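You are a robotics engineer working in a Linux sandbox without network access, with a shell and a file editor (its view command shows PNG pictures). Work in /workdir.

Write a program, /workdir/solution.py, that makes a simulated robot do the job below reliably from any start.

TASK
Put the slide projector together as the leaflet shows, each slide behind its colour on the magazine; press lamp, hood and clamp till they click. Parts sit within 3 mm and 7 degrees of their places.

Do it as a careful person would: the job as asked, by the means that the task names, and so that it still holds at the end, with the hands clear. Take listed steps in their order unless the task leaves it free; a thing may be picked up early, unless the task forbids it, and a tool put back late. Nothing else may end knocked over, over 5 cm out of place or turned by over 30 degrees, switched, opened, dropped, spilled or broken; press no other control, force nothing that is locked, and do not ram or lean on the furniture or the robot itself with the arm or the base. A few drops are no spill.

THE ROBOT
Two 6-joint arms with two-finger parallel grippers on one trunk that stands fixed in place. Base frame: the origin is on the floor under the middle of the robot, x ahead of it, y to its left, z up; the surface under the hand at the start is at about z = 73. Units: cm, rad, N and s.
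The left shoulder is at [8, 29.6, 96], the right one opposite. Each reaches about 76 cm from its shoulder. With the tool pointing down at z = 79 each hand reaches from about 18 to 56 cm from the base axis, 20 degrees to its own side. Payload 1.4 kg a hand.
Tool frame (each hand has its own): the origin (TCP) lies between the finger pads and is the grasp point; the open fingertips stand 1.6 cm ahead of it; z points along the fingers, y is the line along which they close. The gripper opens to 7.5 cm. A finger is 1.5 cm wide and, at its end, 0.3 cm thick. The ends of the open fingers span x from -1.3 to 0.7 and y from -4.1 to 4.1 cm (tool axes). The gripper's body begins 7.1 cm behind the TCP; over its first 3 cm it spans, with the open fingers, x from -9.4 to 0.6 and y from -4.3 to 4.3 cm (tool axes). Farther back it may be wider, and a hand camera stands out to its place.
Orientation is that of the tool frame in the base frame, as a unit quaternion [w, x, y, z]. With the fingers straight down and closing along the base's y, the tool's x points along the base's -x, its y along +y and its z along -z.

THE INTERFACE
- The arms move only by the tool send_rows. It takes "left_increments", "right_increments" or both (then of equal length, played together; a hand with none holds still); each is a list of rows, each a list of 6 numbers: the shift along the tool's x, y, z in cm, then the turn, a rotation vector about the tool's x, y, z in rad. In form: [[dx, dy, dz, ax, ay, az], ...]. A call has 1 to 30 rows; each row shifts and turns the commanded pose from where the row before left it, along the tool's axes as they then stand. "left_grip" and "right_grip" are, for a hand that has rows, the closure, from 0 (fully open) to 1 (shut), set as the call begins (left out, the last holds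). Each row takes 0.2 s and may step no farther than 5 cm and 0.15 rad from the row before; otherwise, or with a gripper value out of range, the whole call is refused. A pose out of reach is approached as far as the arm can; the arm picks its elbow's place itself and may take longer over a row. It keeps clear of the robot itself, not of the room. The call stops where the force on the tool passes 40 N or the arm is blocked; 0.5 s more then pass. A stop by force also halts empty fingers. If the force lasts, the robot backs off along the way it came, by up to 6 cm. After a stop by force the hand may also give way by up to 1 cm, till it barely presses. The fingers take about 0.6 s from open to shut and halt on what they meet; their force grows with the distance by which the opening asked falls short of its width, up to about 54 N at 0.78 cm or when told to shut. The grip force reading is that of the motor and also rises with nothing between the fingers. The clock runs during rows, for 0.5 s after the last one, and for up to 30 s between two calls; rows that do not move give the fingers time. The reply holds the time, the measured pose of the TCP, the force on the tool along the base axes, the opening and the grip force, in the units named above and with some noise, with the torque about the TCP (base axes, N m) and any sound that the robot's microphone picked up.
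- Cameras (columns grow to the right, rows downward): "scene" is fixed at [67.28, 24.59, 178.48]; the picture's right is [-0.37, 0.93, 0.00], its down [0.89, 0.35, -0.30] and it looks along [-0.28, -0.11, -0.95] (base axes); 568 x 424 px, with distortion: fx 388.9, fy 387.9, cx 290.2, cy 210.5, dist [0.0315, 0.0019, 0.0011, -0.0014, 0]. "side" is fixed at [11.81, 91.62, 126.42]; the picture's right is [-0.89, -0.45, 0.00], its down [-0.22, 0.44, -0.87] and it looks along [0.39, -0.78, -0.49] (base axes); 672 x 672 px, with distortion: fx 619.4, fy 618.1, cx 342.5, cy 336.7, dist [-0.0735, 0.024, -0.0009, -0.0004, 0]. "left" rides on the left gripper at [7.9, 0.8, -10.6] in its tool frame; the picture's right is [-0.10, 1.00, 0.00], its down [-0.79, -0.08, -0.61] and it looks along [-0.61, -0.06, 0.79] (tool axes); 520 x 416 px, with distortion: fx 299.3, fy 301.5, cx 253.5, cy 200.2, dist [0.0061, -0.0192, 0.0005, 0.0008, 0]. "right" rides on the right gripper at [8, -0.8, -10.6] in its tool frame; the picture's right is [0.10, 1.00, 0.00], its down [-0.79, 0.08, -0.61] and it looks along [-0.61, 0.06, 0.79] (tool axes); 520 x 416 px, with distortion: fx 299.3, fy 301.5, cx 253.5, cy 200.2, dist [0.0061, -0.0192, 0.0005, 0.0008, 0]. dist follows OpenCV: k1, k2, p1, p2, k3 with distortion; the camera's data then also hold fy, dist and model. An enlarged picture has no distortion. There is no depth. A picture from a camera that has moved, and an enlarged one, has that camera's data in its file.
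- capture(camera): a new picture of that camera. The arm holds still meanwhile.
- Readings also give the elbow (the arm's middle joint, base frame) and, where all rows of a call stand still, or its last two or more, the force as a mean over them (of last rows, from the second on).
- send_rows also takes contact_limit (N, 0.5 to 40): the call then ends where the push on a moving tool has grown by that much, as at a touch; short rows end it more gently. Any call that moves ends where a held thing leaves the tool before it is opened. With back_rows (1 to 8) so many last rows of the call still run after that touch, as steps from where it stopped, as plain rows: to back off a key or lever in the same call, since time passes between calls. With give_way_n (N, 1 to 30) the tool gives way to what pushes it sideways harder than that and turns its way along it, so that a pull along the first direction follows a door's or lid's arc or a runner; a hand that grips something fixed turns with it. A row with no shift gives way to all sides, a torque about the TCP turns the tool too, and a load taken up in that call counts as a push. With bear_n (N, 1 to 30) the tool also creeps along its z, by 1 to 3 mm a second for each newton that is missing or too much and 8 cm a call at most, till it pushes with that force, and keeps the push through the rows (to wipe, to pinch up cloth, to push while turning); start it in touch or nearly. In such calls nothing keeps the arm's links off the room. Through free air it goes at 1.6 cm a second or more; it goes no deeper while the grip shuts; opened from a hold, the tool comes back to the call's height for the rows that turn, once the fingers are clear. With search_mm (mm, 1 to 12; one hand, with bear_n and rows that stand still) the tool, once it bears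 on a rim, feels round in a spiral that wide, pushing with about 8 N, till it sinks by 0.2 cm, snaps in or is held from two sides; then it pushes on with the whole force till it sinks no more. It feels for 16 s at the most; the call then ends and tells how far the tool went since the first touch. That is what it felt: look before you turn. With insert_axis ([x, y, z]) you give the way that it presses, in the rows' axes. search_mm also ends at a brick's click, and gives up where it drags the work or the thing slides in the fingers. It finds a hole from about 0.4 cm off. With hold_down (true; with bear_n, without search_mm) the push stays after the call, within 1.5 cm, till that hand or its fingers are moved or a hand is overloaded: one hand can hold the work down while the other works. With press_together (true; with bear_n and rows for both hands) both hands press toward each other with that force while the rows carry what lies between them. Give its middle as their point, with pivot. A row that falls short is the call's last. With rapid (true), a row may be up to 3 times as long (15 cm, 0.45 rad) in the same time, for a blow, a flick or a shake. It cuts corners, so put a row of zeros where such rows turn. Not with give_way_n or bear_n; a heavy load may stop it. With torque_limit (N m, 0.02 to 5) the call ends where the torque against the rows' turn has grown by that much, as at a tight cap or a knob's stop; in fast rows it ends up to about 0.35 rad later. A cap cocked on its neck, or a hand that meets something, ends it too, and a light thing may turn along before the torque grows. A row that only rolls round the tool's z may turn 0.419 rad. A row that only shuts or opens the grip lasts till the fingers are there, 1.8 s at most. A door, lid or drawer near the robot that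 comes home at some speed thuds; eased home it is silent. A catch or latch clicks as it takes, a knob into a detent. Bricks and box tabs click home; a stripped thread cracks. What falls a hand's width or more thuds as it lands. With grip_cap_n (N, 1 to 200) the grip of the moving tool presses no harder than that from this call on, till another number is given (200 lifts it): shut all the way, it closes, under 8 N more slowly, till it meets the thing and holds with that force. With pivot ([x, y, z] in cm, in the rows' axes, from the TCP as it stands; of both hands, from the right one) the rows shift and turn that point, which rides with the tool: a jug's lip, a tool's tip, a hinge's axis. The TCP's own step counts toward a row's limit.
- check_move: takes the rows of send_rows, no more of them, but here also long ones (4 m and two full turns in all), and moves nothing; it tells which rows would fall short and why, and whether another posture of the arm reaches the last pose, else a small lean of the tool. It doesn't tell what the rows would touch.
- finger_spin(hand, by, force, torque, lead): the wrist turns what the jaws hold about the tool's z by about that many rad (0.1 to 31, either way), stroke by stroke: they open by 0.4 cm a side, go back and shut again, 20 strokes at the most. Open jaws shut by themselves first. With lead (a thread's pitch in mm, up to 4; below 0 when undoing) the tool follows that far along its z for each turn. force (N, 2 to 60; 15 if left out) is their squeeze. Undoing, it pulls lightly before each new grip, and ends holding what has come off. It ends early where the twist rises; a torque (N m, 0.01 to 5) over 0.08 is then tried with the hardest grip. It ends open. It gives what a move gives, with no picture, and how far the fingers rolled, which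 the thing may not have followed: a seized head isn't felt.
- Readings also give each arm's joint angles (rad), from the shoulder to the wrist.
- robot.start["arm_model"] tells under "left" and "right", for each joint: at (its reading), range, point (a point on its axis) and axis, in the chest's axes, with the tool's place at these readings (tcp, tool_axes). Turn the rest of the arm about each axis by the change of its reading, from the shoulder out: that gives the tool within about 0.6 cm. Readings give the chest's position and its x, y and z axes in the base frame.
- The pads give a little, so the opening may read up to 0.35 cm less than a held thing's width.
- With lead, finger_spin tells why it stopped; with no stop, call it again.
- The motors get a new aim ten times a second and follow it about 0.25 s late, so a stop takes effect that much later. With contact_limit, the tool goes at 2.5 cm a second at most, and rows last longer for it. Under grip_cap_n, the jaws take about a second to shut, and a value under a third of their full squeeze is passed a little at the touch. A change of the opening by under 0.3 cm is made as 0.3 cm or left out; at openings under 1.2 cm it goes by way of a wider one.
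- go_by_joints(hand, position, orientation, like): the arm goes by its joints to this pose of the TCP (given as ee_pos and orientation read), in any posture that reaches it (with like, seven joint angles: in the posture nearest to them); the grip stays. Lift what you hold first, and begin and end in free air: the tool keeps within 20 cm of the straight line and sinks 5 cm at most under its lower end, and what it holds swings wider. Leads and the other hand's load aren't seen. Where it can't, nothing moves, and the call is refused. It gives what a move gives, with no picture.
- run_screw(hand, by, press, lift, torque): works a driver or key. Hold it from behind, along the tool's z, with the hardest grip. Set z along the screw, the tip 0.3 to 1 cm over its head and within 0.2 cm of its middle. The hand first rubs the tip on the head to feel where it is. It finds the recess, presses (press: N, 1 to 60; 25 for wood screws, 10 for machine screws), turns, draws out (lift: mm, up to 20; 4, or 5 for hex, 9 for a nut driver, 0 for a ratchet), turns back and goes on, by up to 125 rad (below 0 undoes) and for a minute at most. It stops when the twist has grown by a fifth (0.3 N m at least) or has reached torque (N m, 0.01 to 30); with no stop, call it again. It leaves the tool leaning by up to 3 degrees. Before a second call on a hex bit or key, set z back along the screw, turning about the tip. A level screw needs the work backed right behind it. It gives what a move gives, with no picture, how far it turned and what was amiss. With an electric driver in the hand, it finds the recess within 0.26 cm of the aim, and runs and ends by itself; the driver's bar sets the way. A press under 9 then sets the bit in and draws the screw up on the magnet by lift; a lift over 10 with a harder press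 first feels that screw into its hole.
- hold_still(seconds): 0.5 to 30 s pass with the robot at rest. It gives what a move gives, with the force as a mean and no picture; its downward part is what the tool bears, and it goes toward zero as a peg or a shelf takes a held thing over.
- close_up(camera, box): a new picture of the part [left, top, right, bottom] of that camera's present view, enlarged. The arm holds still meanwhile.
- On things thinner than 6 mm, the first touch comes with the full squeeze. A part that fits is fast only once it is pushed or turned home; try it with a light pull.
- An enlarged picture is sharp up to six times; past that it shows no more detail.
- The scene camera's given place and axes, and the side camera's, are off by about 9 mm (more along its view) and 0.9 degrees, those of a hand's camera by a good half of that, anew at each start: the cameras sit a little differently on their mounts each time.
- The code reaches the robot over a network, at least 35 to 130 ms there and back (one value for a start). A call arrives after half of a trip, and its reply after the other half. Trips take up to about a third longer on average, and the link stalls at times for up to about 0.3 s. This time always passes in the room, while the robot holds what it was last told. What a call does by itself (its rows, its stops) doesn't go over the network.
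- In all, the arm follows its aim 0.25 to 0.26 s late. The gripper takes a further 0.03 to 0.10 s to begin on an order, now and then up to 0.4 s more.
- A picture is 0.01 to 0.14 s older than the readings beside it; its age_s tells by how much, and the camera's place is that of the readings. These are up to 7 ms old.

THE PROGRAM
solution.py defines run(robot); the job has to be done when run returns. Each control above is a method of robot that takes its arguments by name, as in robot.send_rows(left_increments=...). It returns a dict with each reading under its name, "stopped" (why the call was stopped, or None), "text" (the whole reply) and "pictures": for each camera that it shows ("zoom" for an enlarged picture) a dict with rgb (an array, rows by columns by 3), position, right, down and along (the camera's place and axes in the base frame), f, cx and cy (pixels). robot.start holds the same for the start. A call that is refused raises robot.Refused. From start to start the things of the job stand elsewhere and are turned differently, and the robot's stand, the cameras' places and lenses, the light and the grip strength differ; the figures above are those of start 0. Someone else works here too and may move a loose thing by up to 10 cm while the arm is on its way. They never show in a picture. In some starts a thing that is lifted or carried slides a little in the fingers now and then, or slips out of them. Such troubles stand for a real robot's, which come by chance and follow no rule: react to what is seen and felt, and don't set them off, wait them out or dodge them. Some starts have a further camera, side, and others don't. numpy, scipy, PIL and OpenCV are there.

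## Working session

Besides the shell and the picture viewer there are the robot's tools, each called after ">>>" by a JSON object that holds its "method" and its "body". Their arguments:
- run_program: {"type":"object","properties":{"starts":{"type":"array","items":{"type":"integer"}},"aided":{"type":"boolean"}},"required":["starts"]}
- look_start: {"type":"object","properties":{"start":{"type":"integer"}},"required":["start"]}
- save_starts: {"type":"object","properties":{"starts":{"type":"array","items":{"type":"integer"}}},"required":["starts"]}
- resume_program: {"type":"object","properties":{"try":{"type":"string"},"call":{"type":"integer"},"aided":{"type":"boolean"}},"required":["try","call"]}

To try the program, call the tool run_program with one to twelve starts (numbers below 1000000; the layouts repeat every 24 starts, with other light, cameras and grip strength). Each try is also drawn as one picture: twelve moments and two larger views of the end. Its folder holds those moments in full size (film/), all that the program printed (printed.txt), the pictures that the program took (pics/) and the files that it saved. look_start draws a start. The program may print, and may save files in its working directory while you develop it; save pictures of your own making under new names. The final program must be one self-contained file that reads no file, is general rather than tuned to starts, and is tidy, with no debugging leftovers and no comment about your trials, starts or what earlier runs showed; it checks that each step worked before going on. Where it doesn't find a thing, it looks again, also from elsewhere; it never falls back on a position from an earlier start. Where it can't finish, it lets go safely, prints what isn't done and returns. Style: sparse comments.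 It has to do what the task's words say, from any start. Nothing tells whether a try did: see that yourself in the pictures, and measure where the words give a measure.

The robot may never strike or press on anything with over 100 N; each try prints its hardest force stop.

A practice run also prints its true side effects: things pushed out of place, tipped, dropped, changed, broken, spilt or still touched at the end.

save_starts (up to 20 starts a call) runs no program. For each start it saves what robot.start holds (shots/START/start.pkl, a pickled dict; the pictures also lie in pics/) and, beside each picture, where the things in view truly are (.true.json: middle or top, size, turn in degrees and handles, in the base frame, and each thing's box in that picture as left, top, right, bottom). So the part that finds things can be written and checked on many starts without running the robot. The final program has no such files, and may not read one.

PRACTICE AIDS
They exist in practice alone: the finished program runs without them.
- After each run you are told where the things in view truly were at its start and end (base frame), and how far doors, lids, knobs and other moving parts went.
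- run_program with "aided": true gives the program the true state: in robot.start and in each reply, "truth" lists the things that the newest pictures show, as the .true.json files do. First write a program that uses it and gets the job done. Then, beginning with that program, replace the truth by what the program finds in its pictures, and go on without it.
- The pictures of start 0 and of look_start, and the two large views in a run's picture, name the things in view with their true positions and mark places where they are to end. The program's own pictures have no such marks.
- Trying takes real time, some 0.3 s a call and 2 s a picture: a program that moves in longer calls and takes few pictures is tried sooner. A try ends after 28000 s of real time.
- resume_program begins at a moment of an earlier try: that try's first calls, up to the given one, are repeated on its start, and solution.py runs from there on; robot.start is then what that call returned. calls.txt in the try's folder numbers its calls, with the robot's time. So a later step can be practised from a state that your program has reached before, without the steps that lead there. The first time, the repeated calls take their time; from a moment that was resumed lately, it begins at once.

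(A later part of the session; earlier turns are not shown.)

```bash
cd /workdir && cat src/act.py && cat src/find.py
```

```text
SIGHT = np.radians(29)
SAFE, CEILING = 1.4, TOP + 10.5
STICK = np.array([3.5, 6, -8, 4, 2.5, 2.5]) / 1000
PADS = (0, 0, 0.7)
STIFFNESS = np.array([80, 80, 80, 20, 10, 10]) * 100.0


class Trouble(Exception):
    """A step went otherwise than planned."""


class NoWay(Trouble):
    """An arm cannot get to a pose."""


class Misfit(Trouble):
    """A hand, or a part as it is held, does not get past something."""


class Shifted(Trouble):
    """A part has been seen elsewhere than the plan took it to be."""


class Missed(Trouble):
    """A view taken for another purpose does not show a thing where it should."""

    def __init__(self, thing):
        super().__init__(f'the {thing.name} is not where it was')
        self.thing = thing


class Lost(Missed):
    """A thing that was looked for is not there."""


class Stuck(Exception):
    """The job cannot go on."""


def between(A, B, share):
    return frame(A[:3, :3] @ rot(rotvec(A[:3, :3].T @ B[:3, :3]), share), A[:3, 3] + share * (B[:3, 3] - A[:3, 3]))


def apart(A, B):
    d = difference(A, B)
    return np.linalg.norm(d[:3]), np.linalg.norm(d[3:])


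def paced(poses, speed):
    """Evenly spaced poses along a chain, closer at both ends."""
    lengths = np.array([max(d, 28 * a) for d, a in map(apart, poses, poses[1:])]) + 1e-6
    marks, total = np.concatenate([[0], np.cumsum(lengths)]), lengths.sum()
    out, at = [], 0.0
    while at < total - 1e-9:
        at = min(at + min(speed, 0.8 + 0.5 * at, 0.5 + 0.4 * (total - at)), total)
        k = min(np.searchsorted(marks, at), len(lengths)) - 1
        out.append(between(poses[k], poses[k + 1], (at - marks[k]) / lengths[k]))
    return out


def shaken(arm, aims, sizes):
    """Aims with a slight wobble that keeps the joints from sticking."""
    phase = np.pi / 2 * (np.arange(len(aims))[:, None] + [0.5, 1.5, 1.5, 1.5, 0.5, 0.5])
    wobble = np.sign(np.sin(phase)) * STICK * np.reshape(sizes, (-1, 1))
    return [arm.kin.forward(q) for q in arm.kin.solve(np.array(aims))[0] + wobble]


def bent(arm, reading, force, point=PADS):
    """Where a force on a point of the tool takes the soft joints."""
    q = arm.kin.solve(reading)[0]
    axes, points, _ = arm.axes(q + arm.error[:6])
    levers = apply(arm.kin.forward(q + arm.error[:6]), point) - points
    return arm.kin.forward(q + np.cross(axes, levers) @ (force @ arm.stand[:3, :3]) / STIFFNESS)


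def pushing(arm, T, force, point=PADS):
    """The aim that makes a tool which is held at a pose push with a given force."""
    return bent(arm, arm.reading(T), force, point)


def aimed(arm, point, yaw, zenith, distance, pan):
    """A tool pose whose camera sees a point ahead of the fingers, off to one side if it is panned."""
    R = leaning(yaw + pan, zenith - SIGHT + abs(pan) / 4)
    return frame(R, point - R @ arm.mount[:3, 3] - distance * leaning(yaw, zenith)[:, 2])


def within_reach(arm, T):
    for _ in range(4):
        q, spare, _ = arm.solve(T)
        if spare < 0.5:
            T = raised(T, (0.55 - spare) * 1.2 * unit(arm.kin.base - apply(T, arm.kin.wrist)) * [1, 1, 0])
    return np.clip(arm.solve(T)[0], arm.kin.range[:, 0] + 0.03, arm.kin.range[:, 1] - 0.03)


def gap(A, B):
    return np.linalg.norm(A.reshape(-1, 1, 3) - B.reshape(-1, 3), axis=-1).min()


class Body:
    """Moves the arms clear of all that is known, and looks through the cameras."""

    def __init__(self, robot):
        self.robot, self.world = robot, World(robot.start)
        self.arms, self.clicks, self.barred = self.world.arms, 0, []

    def call(self, name, **arguments):
        try:
            reply = getattr(self.robot, name)(**arguments)
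        except self.robot.Refused as refusal:
            raise Trouble(f'a move was refused: {refusal}') from refusal
        for arm in self.arms:
            self.world.follow(arm, arm.take(reply))
        self.clicks += bool(re.search(r'heard:.*(snap|click)', reply['text']))
        return reply

    def send(self, arm, aims, opening=None, **options):
        """Commands poses, one a row, and keeps track of the last."""
        if opening is not None:
            options[arm.side + '_grip'] = float(np.clip(1 - opening / 7.5, 0, 1))
        for k in range(0, len(aims), 30):
            chain = [arm.aim, *aims[k:k + 30]]
            rows = [[*S[:3, 3].tolist(), *rotvec(S).tolist()] for S in (inv(A) @ B for A, B in zip(chain, chain[1:]))]
            reply = self.call('send_rows', **{arm.side + '_increments': rows}, **options)
            arm.aim, stopped, short = chain[-1], reply['stopped'], 'out of reach' in reply['text']
            if stopped or short:
                arm.aim, arm.rests = arm.read, 0
            if (load := self.load(arm)) and opening is None and arm.opening < 0.6 * arm.width:
                self.world.forget(load)
                raise Trouble(f'the {load.name} slipped out of the fingers')
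            if stopped:
                raise Trouble(f'the {arm.side} arm was stopped: {stopped}')
            if short:
                self.barred.append(aims[-1][:3, 3])
                raise NoWay(f'the {arm.side} arm fell short')

    def grip(self, arm, opening, **options):
        self.send(arm, [arm.aim] * 2, opening, **options)

    def move(self, arm, poses, speed=1.5, steady=False, lag=3.0, **options):
        """Moves through free air; a steady move ends in a dying wobble, and learns how far the tool rests off its aim, up to lag."""
        aims = paced([arm.aim, *map(arm.reading, poses)], speed)
        if steady:
            aims += shaken(arm, aims[-1:] * 13, [*np.linspace(1.9, 0.7, 12), 0])
        self.send(arm, aims, **options)
        off = np.inf if steady and np.linalg.norm(arm.force) > 8.5 else apart(arm.aim, arm.read)[0]
        if steady and off < lag:
            arm.rests = 1 + arm.rests * (off < 0.6)
            arm.aim = between(arm.aim, arm.read, max(1 / arm.rests, 0.3))
        elif off > 2.0:
            self.relax(arm)
            arm.aim, arm.rests = arm.read, 0
            raise Misfit(f'the {arm.side} arm was held up')

    def feel(self, arm, T):
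        """Moves slowly, wobbling, toward a pose that may lie beyond a touch."""
        aims = paced([arm.aim, arm.reading(T)], 0.18)
        self.send(arm, shaken(arm, aims + aims[-1:] * 4, [1.1] * len(aims) + [1.1, 1.1, 0.8, 0]))

    def bear(self, arm, T, force):
        """Pushes straight down, wobbling, so that a bevel can draw a part in."""
        aims = paced([arm.aim, pushing(arm, T, -force * EZ)], 0.3)
        self.send(arm, shaken(arm, aims + aims[-1:] * 8, [1.3] * (len(aims) + 6) + [0.8, 0]))

    def relax(self, arm):
        self.send(arm, paced([arm.aim, arm.read], 1.5))

    def load(self, arm):
        return next((t for t in self.world.things.values() if t.parent is arm), None)

    def outline(self, arm, opening):
        """Points on a hand and its load, with the room that each needs."""
        load, points, room = self.load(arm), hand_at(opening), np.minimum(ROOM, 0.7)
        skin = apply(load.local, load.model.skin(0.8)) if load else np.zeros((0, 3))
        return np.vstack([points, skin]), np.concatenate([room, np.zeros(len(skin))])

    def room(self, arm, poses, opening):
        return clearance(np.array(poses), *self.outline(arm, opening), self.world.scene([self.load(arm)]), NEAR)

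    def clear_above(self, arm, T, opening):
        """Poses from T up to where there is room enough to travel."""
        poses = [arm.true(within_reach(arm, raised(T, h * EZ))) if h else T for h in np.arange(0, 17, 1.5)]
        low = np.array([apply(P, self.outline(arm, opening)[0])[:, 2].min() for P in poses])
        return poses[:np.argmax(np.minimum(self.room(arm, poses, opening), SAFE + 0.2) + 0.1 * np.minimum(low, CEILING)) + 1]

    def route(self, arm, end, opening):
        """Joint angles along the lowest arch to a pose that leaves room all the way."""
        q0, q1 = arm.q, arm.solve(end)[0]
        count = int(max(np.abs(q1 - q0).max() / 0.08, apart(arm.pose, end)[0] / 2)) + 2
        line = [arm.true(q) for q in np.linspace(q0, q1, count)]
        low, high = sorted((line[0][2, 3], line[-1][2, 3]))
        ends, best = self.room(arm, [line[0], line[-1]], opening), None
        for level in (low, high, *(high + np.array([2, 4, 7, 10, 14, 20]))):
            heights = lambda T: np.arange(T[2, 3], level, 1.5)
            poses = [(line[0], z) for z in heights(line[0])] + [(T, max(T[2, 3], level)) for T in line] + [(line[-1], z) for z in heights(line[-1])[::-1]]
            way = [within_reach(arm, raised(T, (z - T[2, 3]) * EZ)) for T, z in poses]
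            room = self.room(arm, [arm.true(q) for q in way], opening)
            short = (np.minimum(SAFE, np.minimum(*[e + 0.3 * np.arange(len(way))[::s] for e, s in zip(ends - 0.25, (1, -1))])) - room).max()
            if best is None or short < best[0]:
                best = short, way
            if short <= 0:
                break
        if best[0] > SAFE - 0.3:
            raise NoWay(f'the {arm.side} arm has no free way')
        return best[1]

    def other(self, arm):
        return self.arms[arm is self.arms[0]]

    def travel(self, arm, end, opening=None, berth=16):
        """Goes to a pose over all that is in the way; the other arm is parked if it would come nearer than the berth."""
        width = arm.opening if opening is None else opening
        way, other = self.route(arm, end, max(width, arm.opening)), self.other(arm)
        if gap(np.array([arm.skeleton(q) for q in way[::2] + way[-1:]]), other.skeleton(other.q)) < berth:
            self.park(other)
        self.move(arm, [*map(arm.true, way[1:-1]), end], 2.5 if self.load(arm) else 3.9, opening=opening)

    def park(self, arm):
        side = np.sign(arm.kin.base[1])
        T = frame(leaning(0), [42, 33 * side, 90]) if self.load(arm) else frame(leaning(1.3 * side, 0.25), [14, 60 * side, 101])
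        if apart(arm.pose, T)[0] > 6:
            self.move(arm, [arm.true(q) for q in self.route(arm, T, arm.opening)[1:]], 3.9)

    def visit(self, arm, T, cost, berth=16):
        """Takes an empty hand to a vantage; tells whether it got there."""
        with suppress(NoWay):
            if np.isfinite(cost):
                self.travel(arm, T, 7.5, berth)
                return True
        return False

    def zoom(self, camera, corner, size):
        return self.robot.close_up(camera=camera, box=[int(v) for v in (*corner, *(corner + size))])['pictures']['zoom']

    def picture(self, arm, corner, size):
        picture = self.zoom(arm.side, corner, size)
        self.world.follow(arm, pose_of(picture) @ inv(arm.mount))
        return View(picture, arm.camera.pose)

    def look(self, arm, point, radius):
        """A picture by a hand's camera that takes in a ball about a point."""
        lens, Q = arm.lens, apply(inv(arm.camera.pose), point)
        half = lens['size'] / 2 * np.clip(2 * radius * lens['f'] / Q[2] / lens['size'][1], 0.2, 0.8)
        middle = np.clip(Q[:2] / Q[2] * lens['f'] + [lens['cx'], lens['cy']], half, lens['size'] * [1, 0.81] - half)
        return self.picture(arm, middle - half, 2 * half)

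    def sees(self, arm, point):
        Q = apply(inv(arm.camera.pose), point)
        return 8 < Q[2] < 70 and abs(Q[0]) < 0.65 * Q[2] and -0.45 < Q[1] / Q[2] < 0.35

    def vantage(self, arm, point, distances, zeniths, extra, pans=(0,)):
        """The handiest pose from which a hand's camera sees a point, and its cost."""
        yaws = heading(arm, point) + np.radians(np.arange(-90, 91, 15))
        ways = np.array(list(product(yaws, np.radians([*zeniths, 64, 73]), [*distances, 58], pans)))
        T = np.array([aimed(arm, point, *way) for way in ways])
        cost = ease(arm, T, 0) + (np.abs(ways[:, 1:]) > [1.1, 55, 0]) @ [1.5, 1.5, 0.3] + 0.01 * np.linalg.norm(T[:, :3, 3] - arm.pose[:3, 3], axis=1)
        cost += sum(2.0 * (np.linalg.norm(T[:, :3, 3] - P, axis=1) < 8) for P in self.barred)
        k = np.flatnonzero(np.isfinite(cost))
        if len(k):
            cost[k] += np.where(self.room(arm, T[k], 7.5) > SAFE, [extra(apply(P, arm.mount[:3, 3]), P) for P in T[k]], np.inf)
        return T[cost.argmin()], cost.min()

    def go_and_see(self, *wishes):
        """Sends the empty hand with the best vantage there; returns its arm if it arrives."""
        T, cost, arm = min(((*self.vantage(arm, *wishes), arm) for arm in self.arms if not self.load(arm)), key=lambda choice: choice[1])
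        return arm if self.visit(arm, T, cost) else None

    def overview(self):
        """The whole table in one sharp picture from the camera overhead."""
        for arm in self.arms:
            self.park(arm)
        wide = self.robot.capture(camera='scene')['pictures']['scene']
        view = View(wide, self.world.overhead.pose)
        table = np.array([[x, y, TOP + 1] for x in np.arange(24, 86, 2.0) for y in np.arange(-58, 72, 2.0)])
        uv = view.project(table)
        uv = uv[view.holds(uv, 0)]
        size = (view.size * view.f / np.median(view.depth(table)) / 9.5).astype(int)
        spaced = lambda values, k: np.clip(np.linspace(values.min(), values.max() - size[k], int(np.ptp(values) / (size[k] - 3)) + 1), 0, view.size[k] - size[k]).astype(int)
        corners = [(x, y) for y in spaced(uv[:, 1], 1) for x in spaced(uv[(uv[:, 1] >= y) & (uv[:, 1] <= y + size[1]), 0], 0)]
        return Survey(View(stitch(wide, [self.zoom('scene', corner, size) for corner in corners]), view.pose))

    def find_fingers(self, arm):
        """Learns how the camera sits on the hand from the open fingers."""
        world, view = self.world, self.picture(arm, arm.lens['size'] * [0.25, 0.31], 0.48 * arm.lens['size'])
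        result = fit(view, finger_model(round(arm.opening, 2)), arm.pose, 2 * world.filter.doubt(world.seen_from(arm.camera, arm)) + BLUR)
        if result.support > 0.45:
            world.absorb(view, arm.camera, arm, result)
        return result.support > 0.45

    def get_bearings(self, arm):
        """Learns the errors of an arm afresh from views of the projector and of the tray on its side."""
        world = self.world
        world.unlearn(arm)
        known = arm.opening > 7 and self.find_fingers(arm)
        trays = sorted((t for t in world.things.values() if 'tray' in t.name), key=lambda t: reach_to(arm, t.centre))
        for thing, swing in [(world['projector'], 0), (world['projector'], 60), *[(tray, -45) for tray in trays[:1]]]:
            wish = heading(arm, thing.centre) - np.sign(arm.kin.base[1]) * np.radians(swing)
            T, cost = self.vantage(arm, thing.centre, [33], (30, 40, 50), lambda eye, T: 2 * abs(wrap(np.arctan2(-T[1, 0], -T[0, 0]) - wish)))
            if self.visit(arm, T, cost):
                known = known or self.find_fingers(arm)
                if not swing:
                    self.inspect_from_above(thing)
                world.observe(self.look(arm, thing.centre, 16), arm.camera)

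    def inspect(self, arm, thing, point=None):
        view = self.look(arm, thing.centre if point is None else point, min(thing.model.radius, 11) + 3.5)
        return self.world.observe(view, arm.camera, thing)

    def inspect_from_above(self, thing):
        wide = View(self.robot.start['pictures']['scene'], self.world.overhead.pose)
        size = wide.size * 30 * wide.f / wide.depth(thing.centre) / wide.size[1]
        corner = np.clip(wide.project(thing.centre) - size / 2, 0, wide.size - size)
        return self.world.observe(View(self.zoom('scene', corner, size), wide.pose), self.world.overhead, thing)

    def hidden(self, eye, targets, scene):
        return (cast(eye, unit(targets - eye), scene)[0] < np.linalg.norm(targets - eye, axis=1) - 0.7).mean()

    def views_of(self, thing):
        """Fits of a thing: from where the hands are, from other sides, and from overhead."""
        eyes = []
        for arm in sorted(self.arms, key=lambda arm: np.linalg.norm(arm.pose[:3, 3] - thing.centre)):
            if self.sees(arm, thing.centre):
                eyes.append(arm.camera.pose[:3, 3])
                yield self.inspect(arm, thing)
        for _ in range(3):
            targets, scene = apply(thing.pose, thing.model.skin(2.0)), self.world.scene([thing])
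            cost = lambda eye, T: 3 * self.hidden(eye, targets, scene) + sum(max(unit(eye - thing.centre) @ unit(e - thing.centre), 0) ** 6 for e in eyes)
            if arm := self.go_and_see(thing.centre, (22, 32, 45), (20, 35, 50), cost):
                eyes.append(arm.camera.pose[:3, 3])
                yield self.inspect(arm, thing)
        yield self.inspect_from_above(thing)

    def search(self, name, spots=()):
        """Looks for a thing with the hands' cameras: where it was last seen, and then at some spots."""
        hint = self.world.last_seen.get(name, np.array([50, 0, TOP]))
        for point in [np.array([*hint[:2], TOP])] * 2 + sorted(spots, key=lambda P: np.linalg.norm(P - hint)):
            fresh = lambda eye, T: 2 * (gap(eye, np.array([arm.camera.pose[:3, 3] for arm in self.arms])) < 15)
            if arm := self.go_and_see(point, (30, 38), (10, 25, 40), fresh):
                view = self.look(arm, point, 16)
                self.world.observe(view, arm.camera)
                survey = Survey(view)
                for model, pose in self.world.scene(hands=True):
                    if not any(model is MODELS[tray] for tray in ('optics tray', 'slide tray')):
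                        survey.take(model, pose, 0 if model is MODELS['projector'] else -1)
                if self.world.discover(survey, arm.camera, name, 0.45):
                    return True
        return False


def shades(rgb):
    """Lightness and two hue coordinates of colours."""
    x = np.log(np.asarray(rgb, np.float32) + 10)
    return np.stack([x.mean(-1), x[..., 0] - x[..., 1], x[..., 2] - x[..., 1]], -1)


SHADES = shades(list(COLOURS.values()))
VIVID = ('brass', 'scarlet', 'filter', 'red', 'orange', 'yellow', 'green', 'blue', 'purple')
PALE = ('china', 'cream', 'bulb', 'paper', 'white')
SHADOW_TINT, DARK_TINT = np.float32([(0.1, -0.15), (0.05, -0.04)])
HUE_WIDTHS = {'dark': 0.1, 'wood': 0.05, 'steel': 0.05, 'bulb': 0.05, 'white': 0.05, 'paper': 0.05}


def likeness(seen, name):
    """How well colours (as shades) agree with a paint, from 0 to 1, allowing for shadow."""
    shade = SHADES[PAINTS[name]]
    d, hue = seen - shade, shade[1:]
    off = d[..., 1:] - (DARK_TINT if name == 'dark' else np.clip(-d[..., :1], 0, 0.6) * SHADOW_TINT * (name not in ('table', 'wood')))
    off += np.clip(-(off @ hue) / (hue @ hue), -0.1, 0.3 if name in VIVID else 0.2)[..., None] * hue
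    width = 0.07 if name in VIVID else HUE_WIDTHS.get(name, 0.03)
    light = np.where(d[..., 0] > 0, d[..., 0] / (0.25 if name == 'dark' else 0.45), d[..., 0] / (0.45 if name in PALE else 0.7))
    return np.exp(-0.5 * ((off[..., 0] ** 2 + off[..., 1] ** 2) / width ** 2 + (light * light) ** 2))


def cast_of_light(seen):
    """How far the greenest large part of a view, which is the table, is off the table's own shade."""
    few = cv2.blur(seen, (5, 5))[::5, ::5].reshape(-1, 3)
    greenness = few @ [0, -1, -0.5]
    green = few[greenness > max(np.percentile(greenness, 96) - 0.11, 0.12)]
    return np.median(green, 0) - SHADES[PAINTS['table']] if len(green) > 200 else 0


def headings(ways, step=12):
    """Each way of resting (axis and angle of its tilt, and the turn that repeats it) at every heading."""
    return [rot(EZ, np.radians(a)) @ rot(axis, np.radians(tilt)) for axis, tilt, period in ways for a in np.arange(0, period, step)]


PLATE_RESTS = headings([(EY, 0, 180), (EY, 90, 90), (EY, 45, 360)])
BOX_RESTS = [(EX, 0, 360), (EX, 90, 360), (EX, 180, 360), (EX, 270, 360), (EY, -90, 360)]
RESTS = {
    'projector': headings([(EY, 0, 360)]), 'board': headings([(EY, 0, 180)]),
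    'leaflet': [rot(EZ, a) for a in np.radians(np.arange(-24, 25, 6))],
    'hood': headings([*BOX_RESTS, (EY, 90, 360), (EX, 135, 360), (EX, -135, 360)]), 'magazine': headings(BOX_RESTS),
    'lens': headings([(EY, 0, 360), (EY, 25, 360), (EY, -25, 360), (EY, 90, 1), (EY, -90, 1)]),
    'clamp': headings([(EY, 90, 360), (EY, 0, 180), (EY, 180, 180), (EX, 90, 360)]), 'lamp': headings([(EY, 90, 360), (EY, 0, 1)]),
    'mirror': headings([(EY, 0, 360), (EY, 90, 90), (EY, -90, 90)]),
    'condenser': PLATE_RESTS, 'filter': PLATE_RESTS, **{c: headings([(EY, 0, 180), (EY, 90, 180), (EY, 45, 360)]) for c in LABELS}}


class Survey:
    """Finds things in a view by their colours, with the table's green as the measure of the light."""

    def __init__(self, view):
        self.view = view
        seen = shades(rgb := cv2.GaussianBlur(view.rgb.astype(np.float32), (0, 0), 0.7))
        self.seen, self.glare = seen - cast_of_light(seen), (rgb.max(-1) > 248) & (rgb.min(-1) > 215)
        self.green, self.wood, self.evidences = likeness(self.seen, 'table'), likeness(self.seen, 'wood'), {}
        self.taken = np.zeros(seen.shape[:2], np.uint8)
        bare = cv2.morphologyEx(np.uint8(self.green > 0.4), cv2.MORPH_OPEN, np.ones((5, 5)))
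        count, labels, stats, _ = cv2.connectedComponentsWithStats(bare)
        large = 1 + np.flatnonzero(stats[1:, cv2.CC_STAT_AREA] > 0.02 * stats[1:, cv2.CC_STAT_AREA].max(initial=0))
        self.outline = cv2.convexHull(cv2.findNonZero(np.uint8(np.isin(labels, large))))[:, 0] if count > 1 else np.zeros((1, 2), np.int32)
        self.table = cv2.fillConvexPoly(np.zeros_like(self.taken), self.outline, 1)

    def evidence(self, paint):
        """For each pixel, from -1 to 1: how much it speaks for this paint against the bare table or a tray."""
        if paint not in self.evidences:
            name = list(COLOURS)[paint]
            match, ground, other = np.maximum(likeness(self.seen, name), self.glare & (name in PALE)), np.maximum(self.green, self.wood), 0.3
            if name in ('wood', 'beige', 'paper'):
                ground, other = np.maximum(self.green, self.wood - match), 0.3 * (name == 'beige')
            found = match * (1 - ground) - (1 - match) * (other + (1 - other) * ground) * (0.5 if name == 'steel' else 1)
            self.evidences[paint] = np.float16(found if name in VIVID else np.where(self.table, found, np.float32(0 if name == 'paper' else -0.4)))
        return self.evidences[paint]

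    def take(self, model, T, but=-1):
        """Sets aside what a known thing covers, but for one of its solids."""
        uv, lo, hi = self.pixels(model, T, 2)
        _, which, solid, _, _ = self.view.cast(uv + 0.5, [(model, T)])
        covered = np.uint8((which == 0) & (solid != but)).reshape((hi - lo) // 2 + 1).T
        part = self.taken[lo[1]:hi[1] + 1, lo[0]:hi[0] + 1]
        part |= cv2.dilate(np.kron(covered, np.ones((2, 2), np.uint8)), np.ones((3, 3)))[:len(part), :part.shape[1]]

    def pixels(self, model, T, step=0):
        """A grid of pixels over the box round a model, and that box's corners."""
        uv = self.view.project(apply(T, model.points))
        lo, hi = np.clip([uv.min(0) - step, uv.max(0) + step], 0, self.view.size - 1).astype(int)
        step = step or 1 + int(np.sqrt((hi - lo).prod()) / 70)
        return np.mgrid[lo[0]:hi[0] + 1:step, lo[1]:hi[1] + 1:step].reshape(2, -1).T, lo, hi

    def agreement(self, model, T, others=()):
        """Mean evidence over what the view shows of a model."""
        uv = self.pixels(model, T)[0]
        _, which, _, paint, _ = self.view.cast(uv, [(model, T), *others])
        own = (which == 0) & (paint > PAINTS['glass'])
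        total = sum(self.evidence(k)[uv[own & (paint == k), 1], uv[own & (paint == k), 0]].sum(dtype=float) for k in np.unique(paint[own]))
        return total / max(own.sum(), 10)

    def sites(self, model, radius, count, allowed):
        """Places where the model's paints gather, on a picture shrunk to some pixels per radius."""
        k = min(1.0, 10 / radius)
        shrink = lambda image: cv2.resize(np.float32(image), None, fx=k, fy=k, interpolation=cv2.INTER_AREA)
        free, heat = 1 - shrink(self.taken), 0
        for paint, share in model.shares.items():
            near = cv2.GaussianBlur(shrink(np.maximum(self.evidence(paint), 0)) * free, (0, 0), 0.45 * radius * k)
            heat = heat + np.sqrt(share * np.maximum(near, 0))
        rows, columns = np.nonzero((heat == cv2.dilate(heat, np.ones((7, 7)))) & (heat > 0.08))
        uv = (np.column_stack([columns, rows])[np.argsort(-heat[rows, columns])] + 0.5) / k
        return [p for p in uv if allowed(self.view.on_level(p, TOP))][:count]

    def placings(self, kind, level, allowed, count):
        """Rough poses from matching the painted outline of each way of resting around the likely sites."""
        view, model = self.view, MODELS[kind]
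        radius = model.radius * view.f / np.linalg.norm(view.on_level(view.size / 2, TOP) - view.eye)
        k = min(1.0, 24 / radius)
        maps = {paint: cv2.resize(np.float32(np.where(self.taken, -0.1, self.evidence(paint))), None, fx=k, fy=k, interpolation=cv2.INTER_AREA)
                for paint in model.shares}
        tries = []
        for n, site in enumerate(self.sites(model, radius, count, allowed)):
            base = level(view.on_level(site, TOP + 1))
            half = int(1.1 * k * model.radius * view.f / view.depth(view.on_level(site, base + model.radius / 2))) + 1
            reach, middle = int(0.8 * half), np.rint((site + 0.5) * k - 0.5)
            grid = (np.stack(np.meshgrid(*[np.arange(-half, half + 1)] * 2), -1) + middle + 0.5) / k - 0.5
            corner = np.float32(np.column_stack([np.eye(2), half + reach - middle]))
            crops = {paint: cv2.warpAffine(image, corner, (2 * (half + reach) + 1,) * 2, flags=cv2.INTER_NEAREST) for paint, image in maps.items()}
            for R in RESTS[kind]:
                height = base - ((model.points - model.centre) @ R[2]).min()
                place = lambda uv: frame(R, view.on_level(uv, height) - R @ model.centre)
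                paints = view.cast(grid.reshape(-1, 2), [(model, place(grid[half, half]))])[3].reshape(grid.shape[:2])
                score = sum(cv2.matchTemplate(crops[paint], np.float32(paints == paint), cv2.TM_CCORR) for paint in crops)
                _, top, _, at = cv2.minMaxLoc(score)
                tries.append((top, n, place(grid[half, half] + (np.array(at) - reach) / k)))
        chosen, marks, tries = [], model.points[::3], sorted(tries, key=lambda t: -t[0])
        for top, n, T in tries:
            like = any(np.abs(apply(T, marks) - apply(other, marks)).max() < 0.45 * model.radius for _, other in chosen)
            ups = [other[2, :3] @ T[2, :3] for m, other in chosen if m == n]
            if top > 0 and not like and (len(ups) < 3 or (np.sum(np.greater(ups, 0.99)) < 2 and top > 0.45 * tries[0][0])):
                chosen.append((n, T))
        return [T for _, T in chosen[:5 * count]]

    def check(self, kind, T, cov, scene):
        result = fit(self.view, MODELS[kind], T, cov, scene, spacing=2.5)
        result.colour = self.agreement(MODELS[kind], result.pose, scene)
        result.merit = (result.merit + 0.5 * result.colour) * result.count / (result.count + 20)
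        return result

    def find(self, kind, scene, level=lambda P: TOP, allowed=lambda P: True, count=3):
        """Fits at the likely places of a thing, the best first."""
        model, found = MODELS[kind], [Fit(np.eye(4))]
        for T in self.placings(kind, level, allowed, count):
            lever, (height, tilt) = carry(apply(T, model.centre), T[:3, 3]), (0.3, 5) if model.radius < 10 else (1.0, 0.7)
            found.append(self.check(kind, T, lever @ spread([0.2 + 0.04 * model.radius] * 2 + [height], [tilt, tilt, 7]) @ lever.T, scene))
        return sorted(found, key=lambda f: -f.merit)
```

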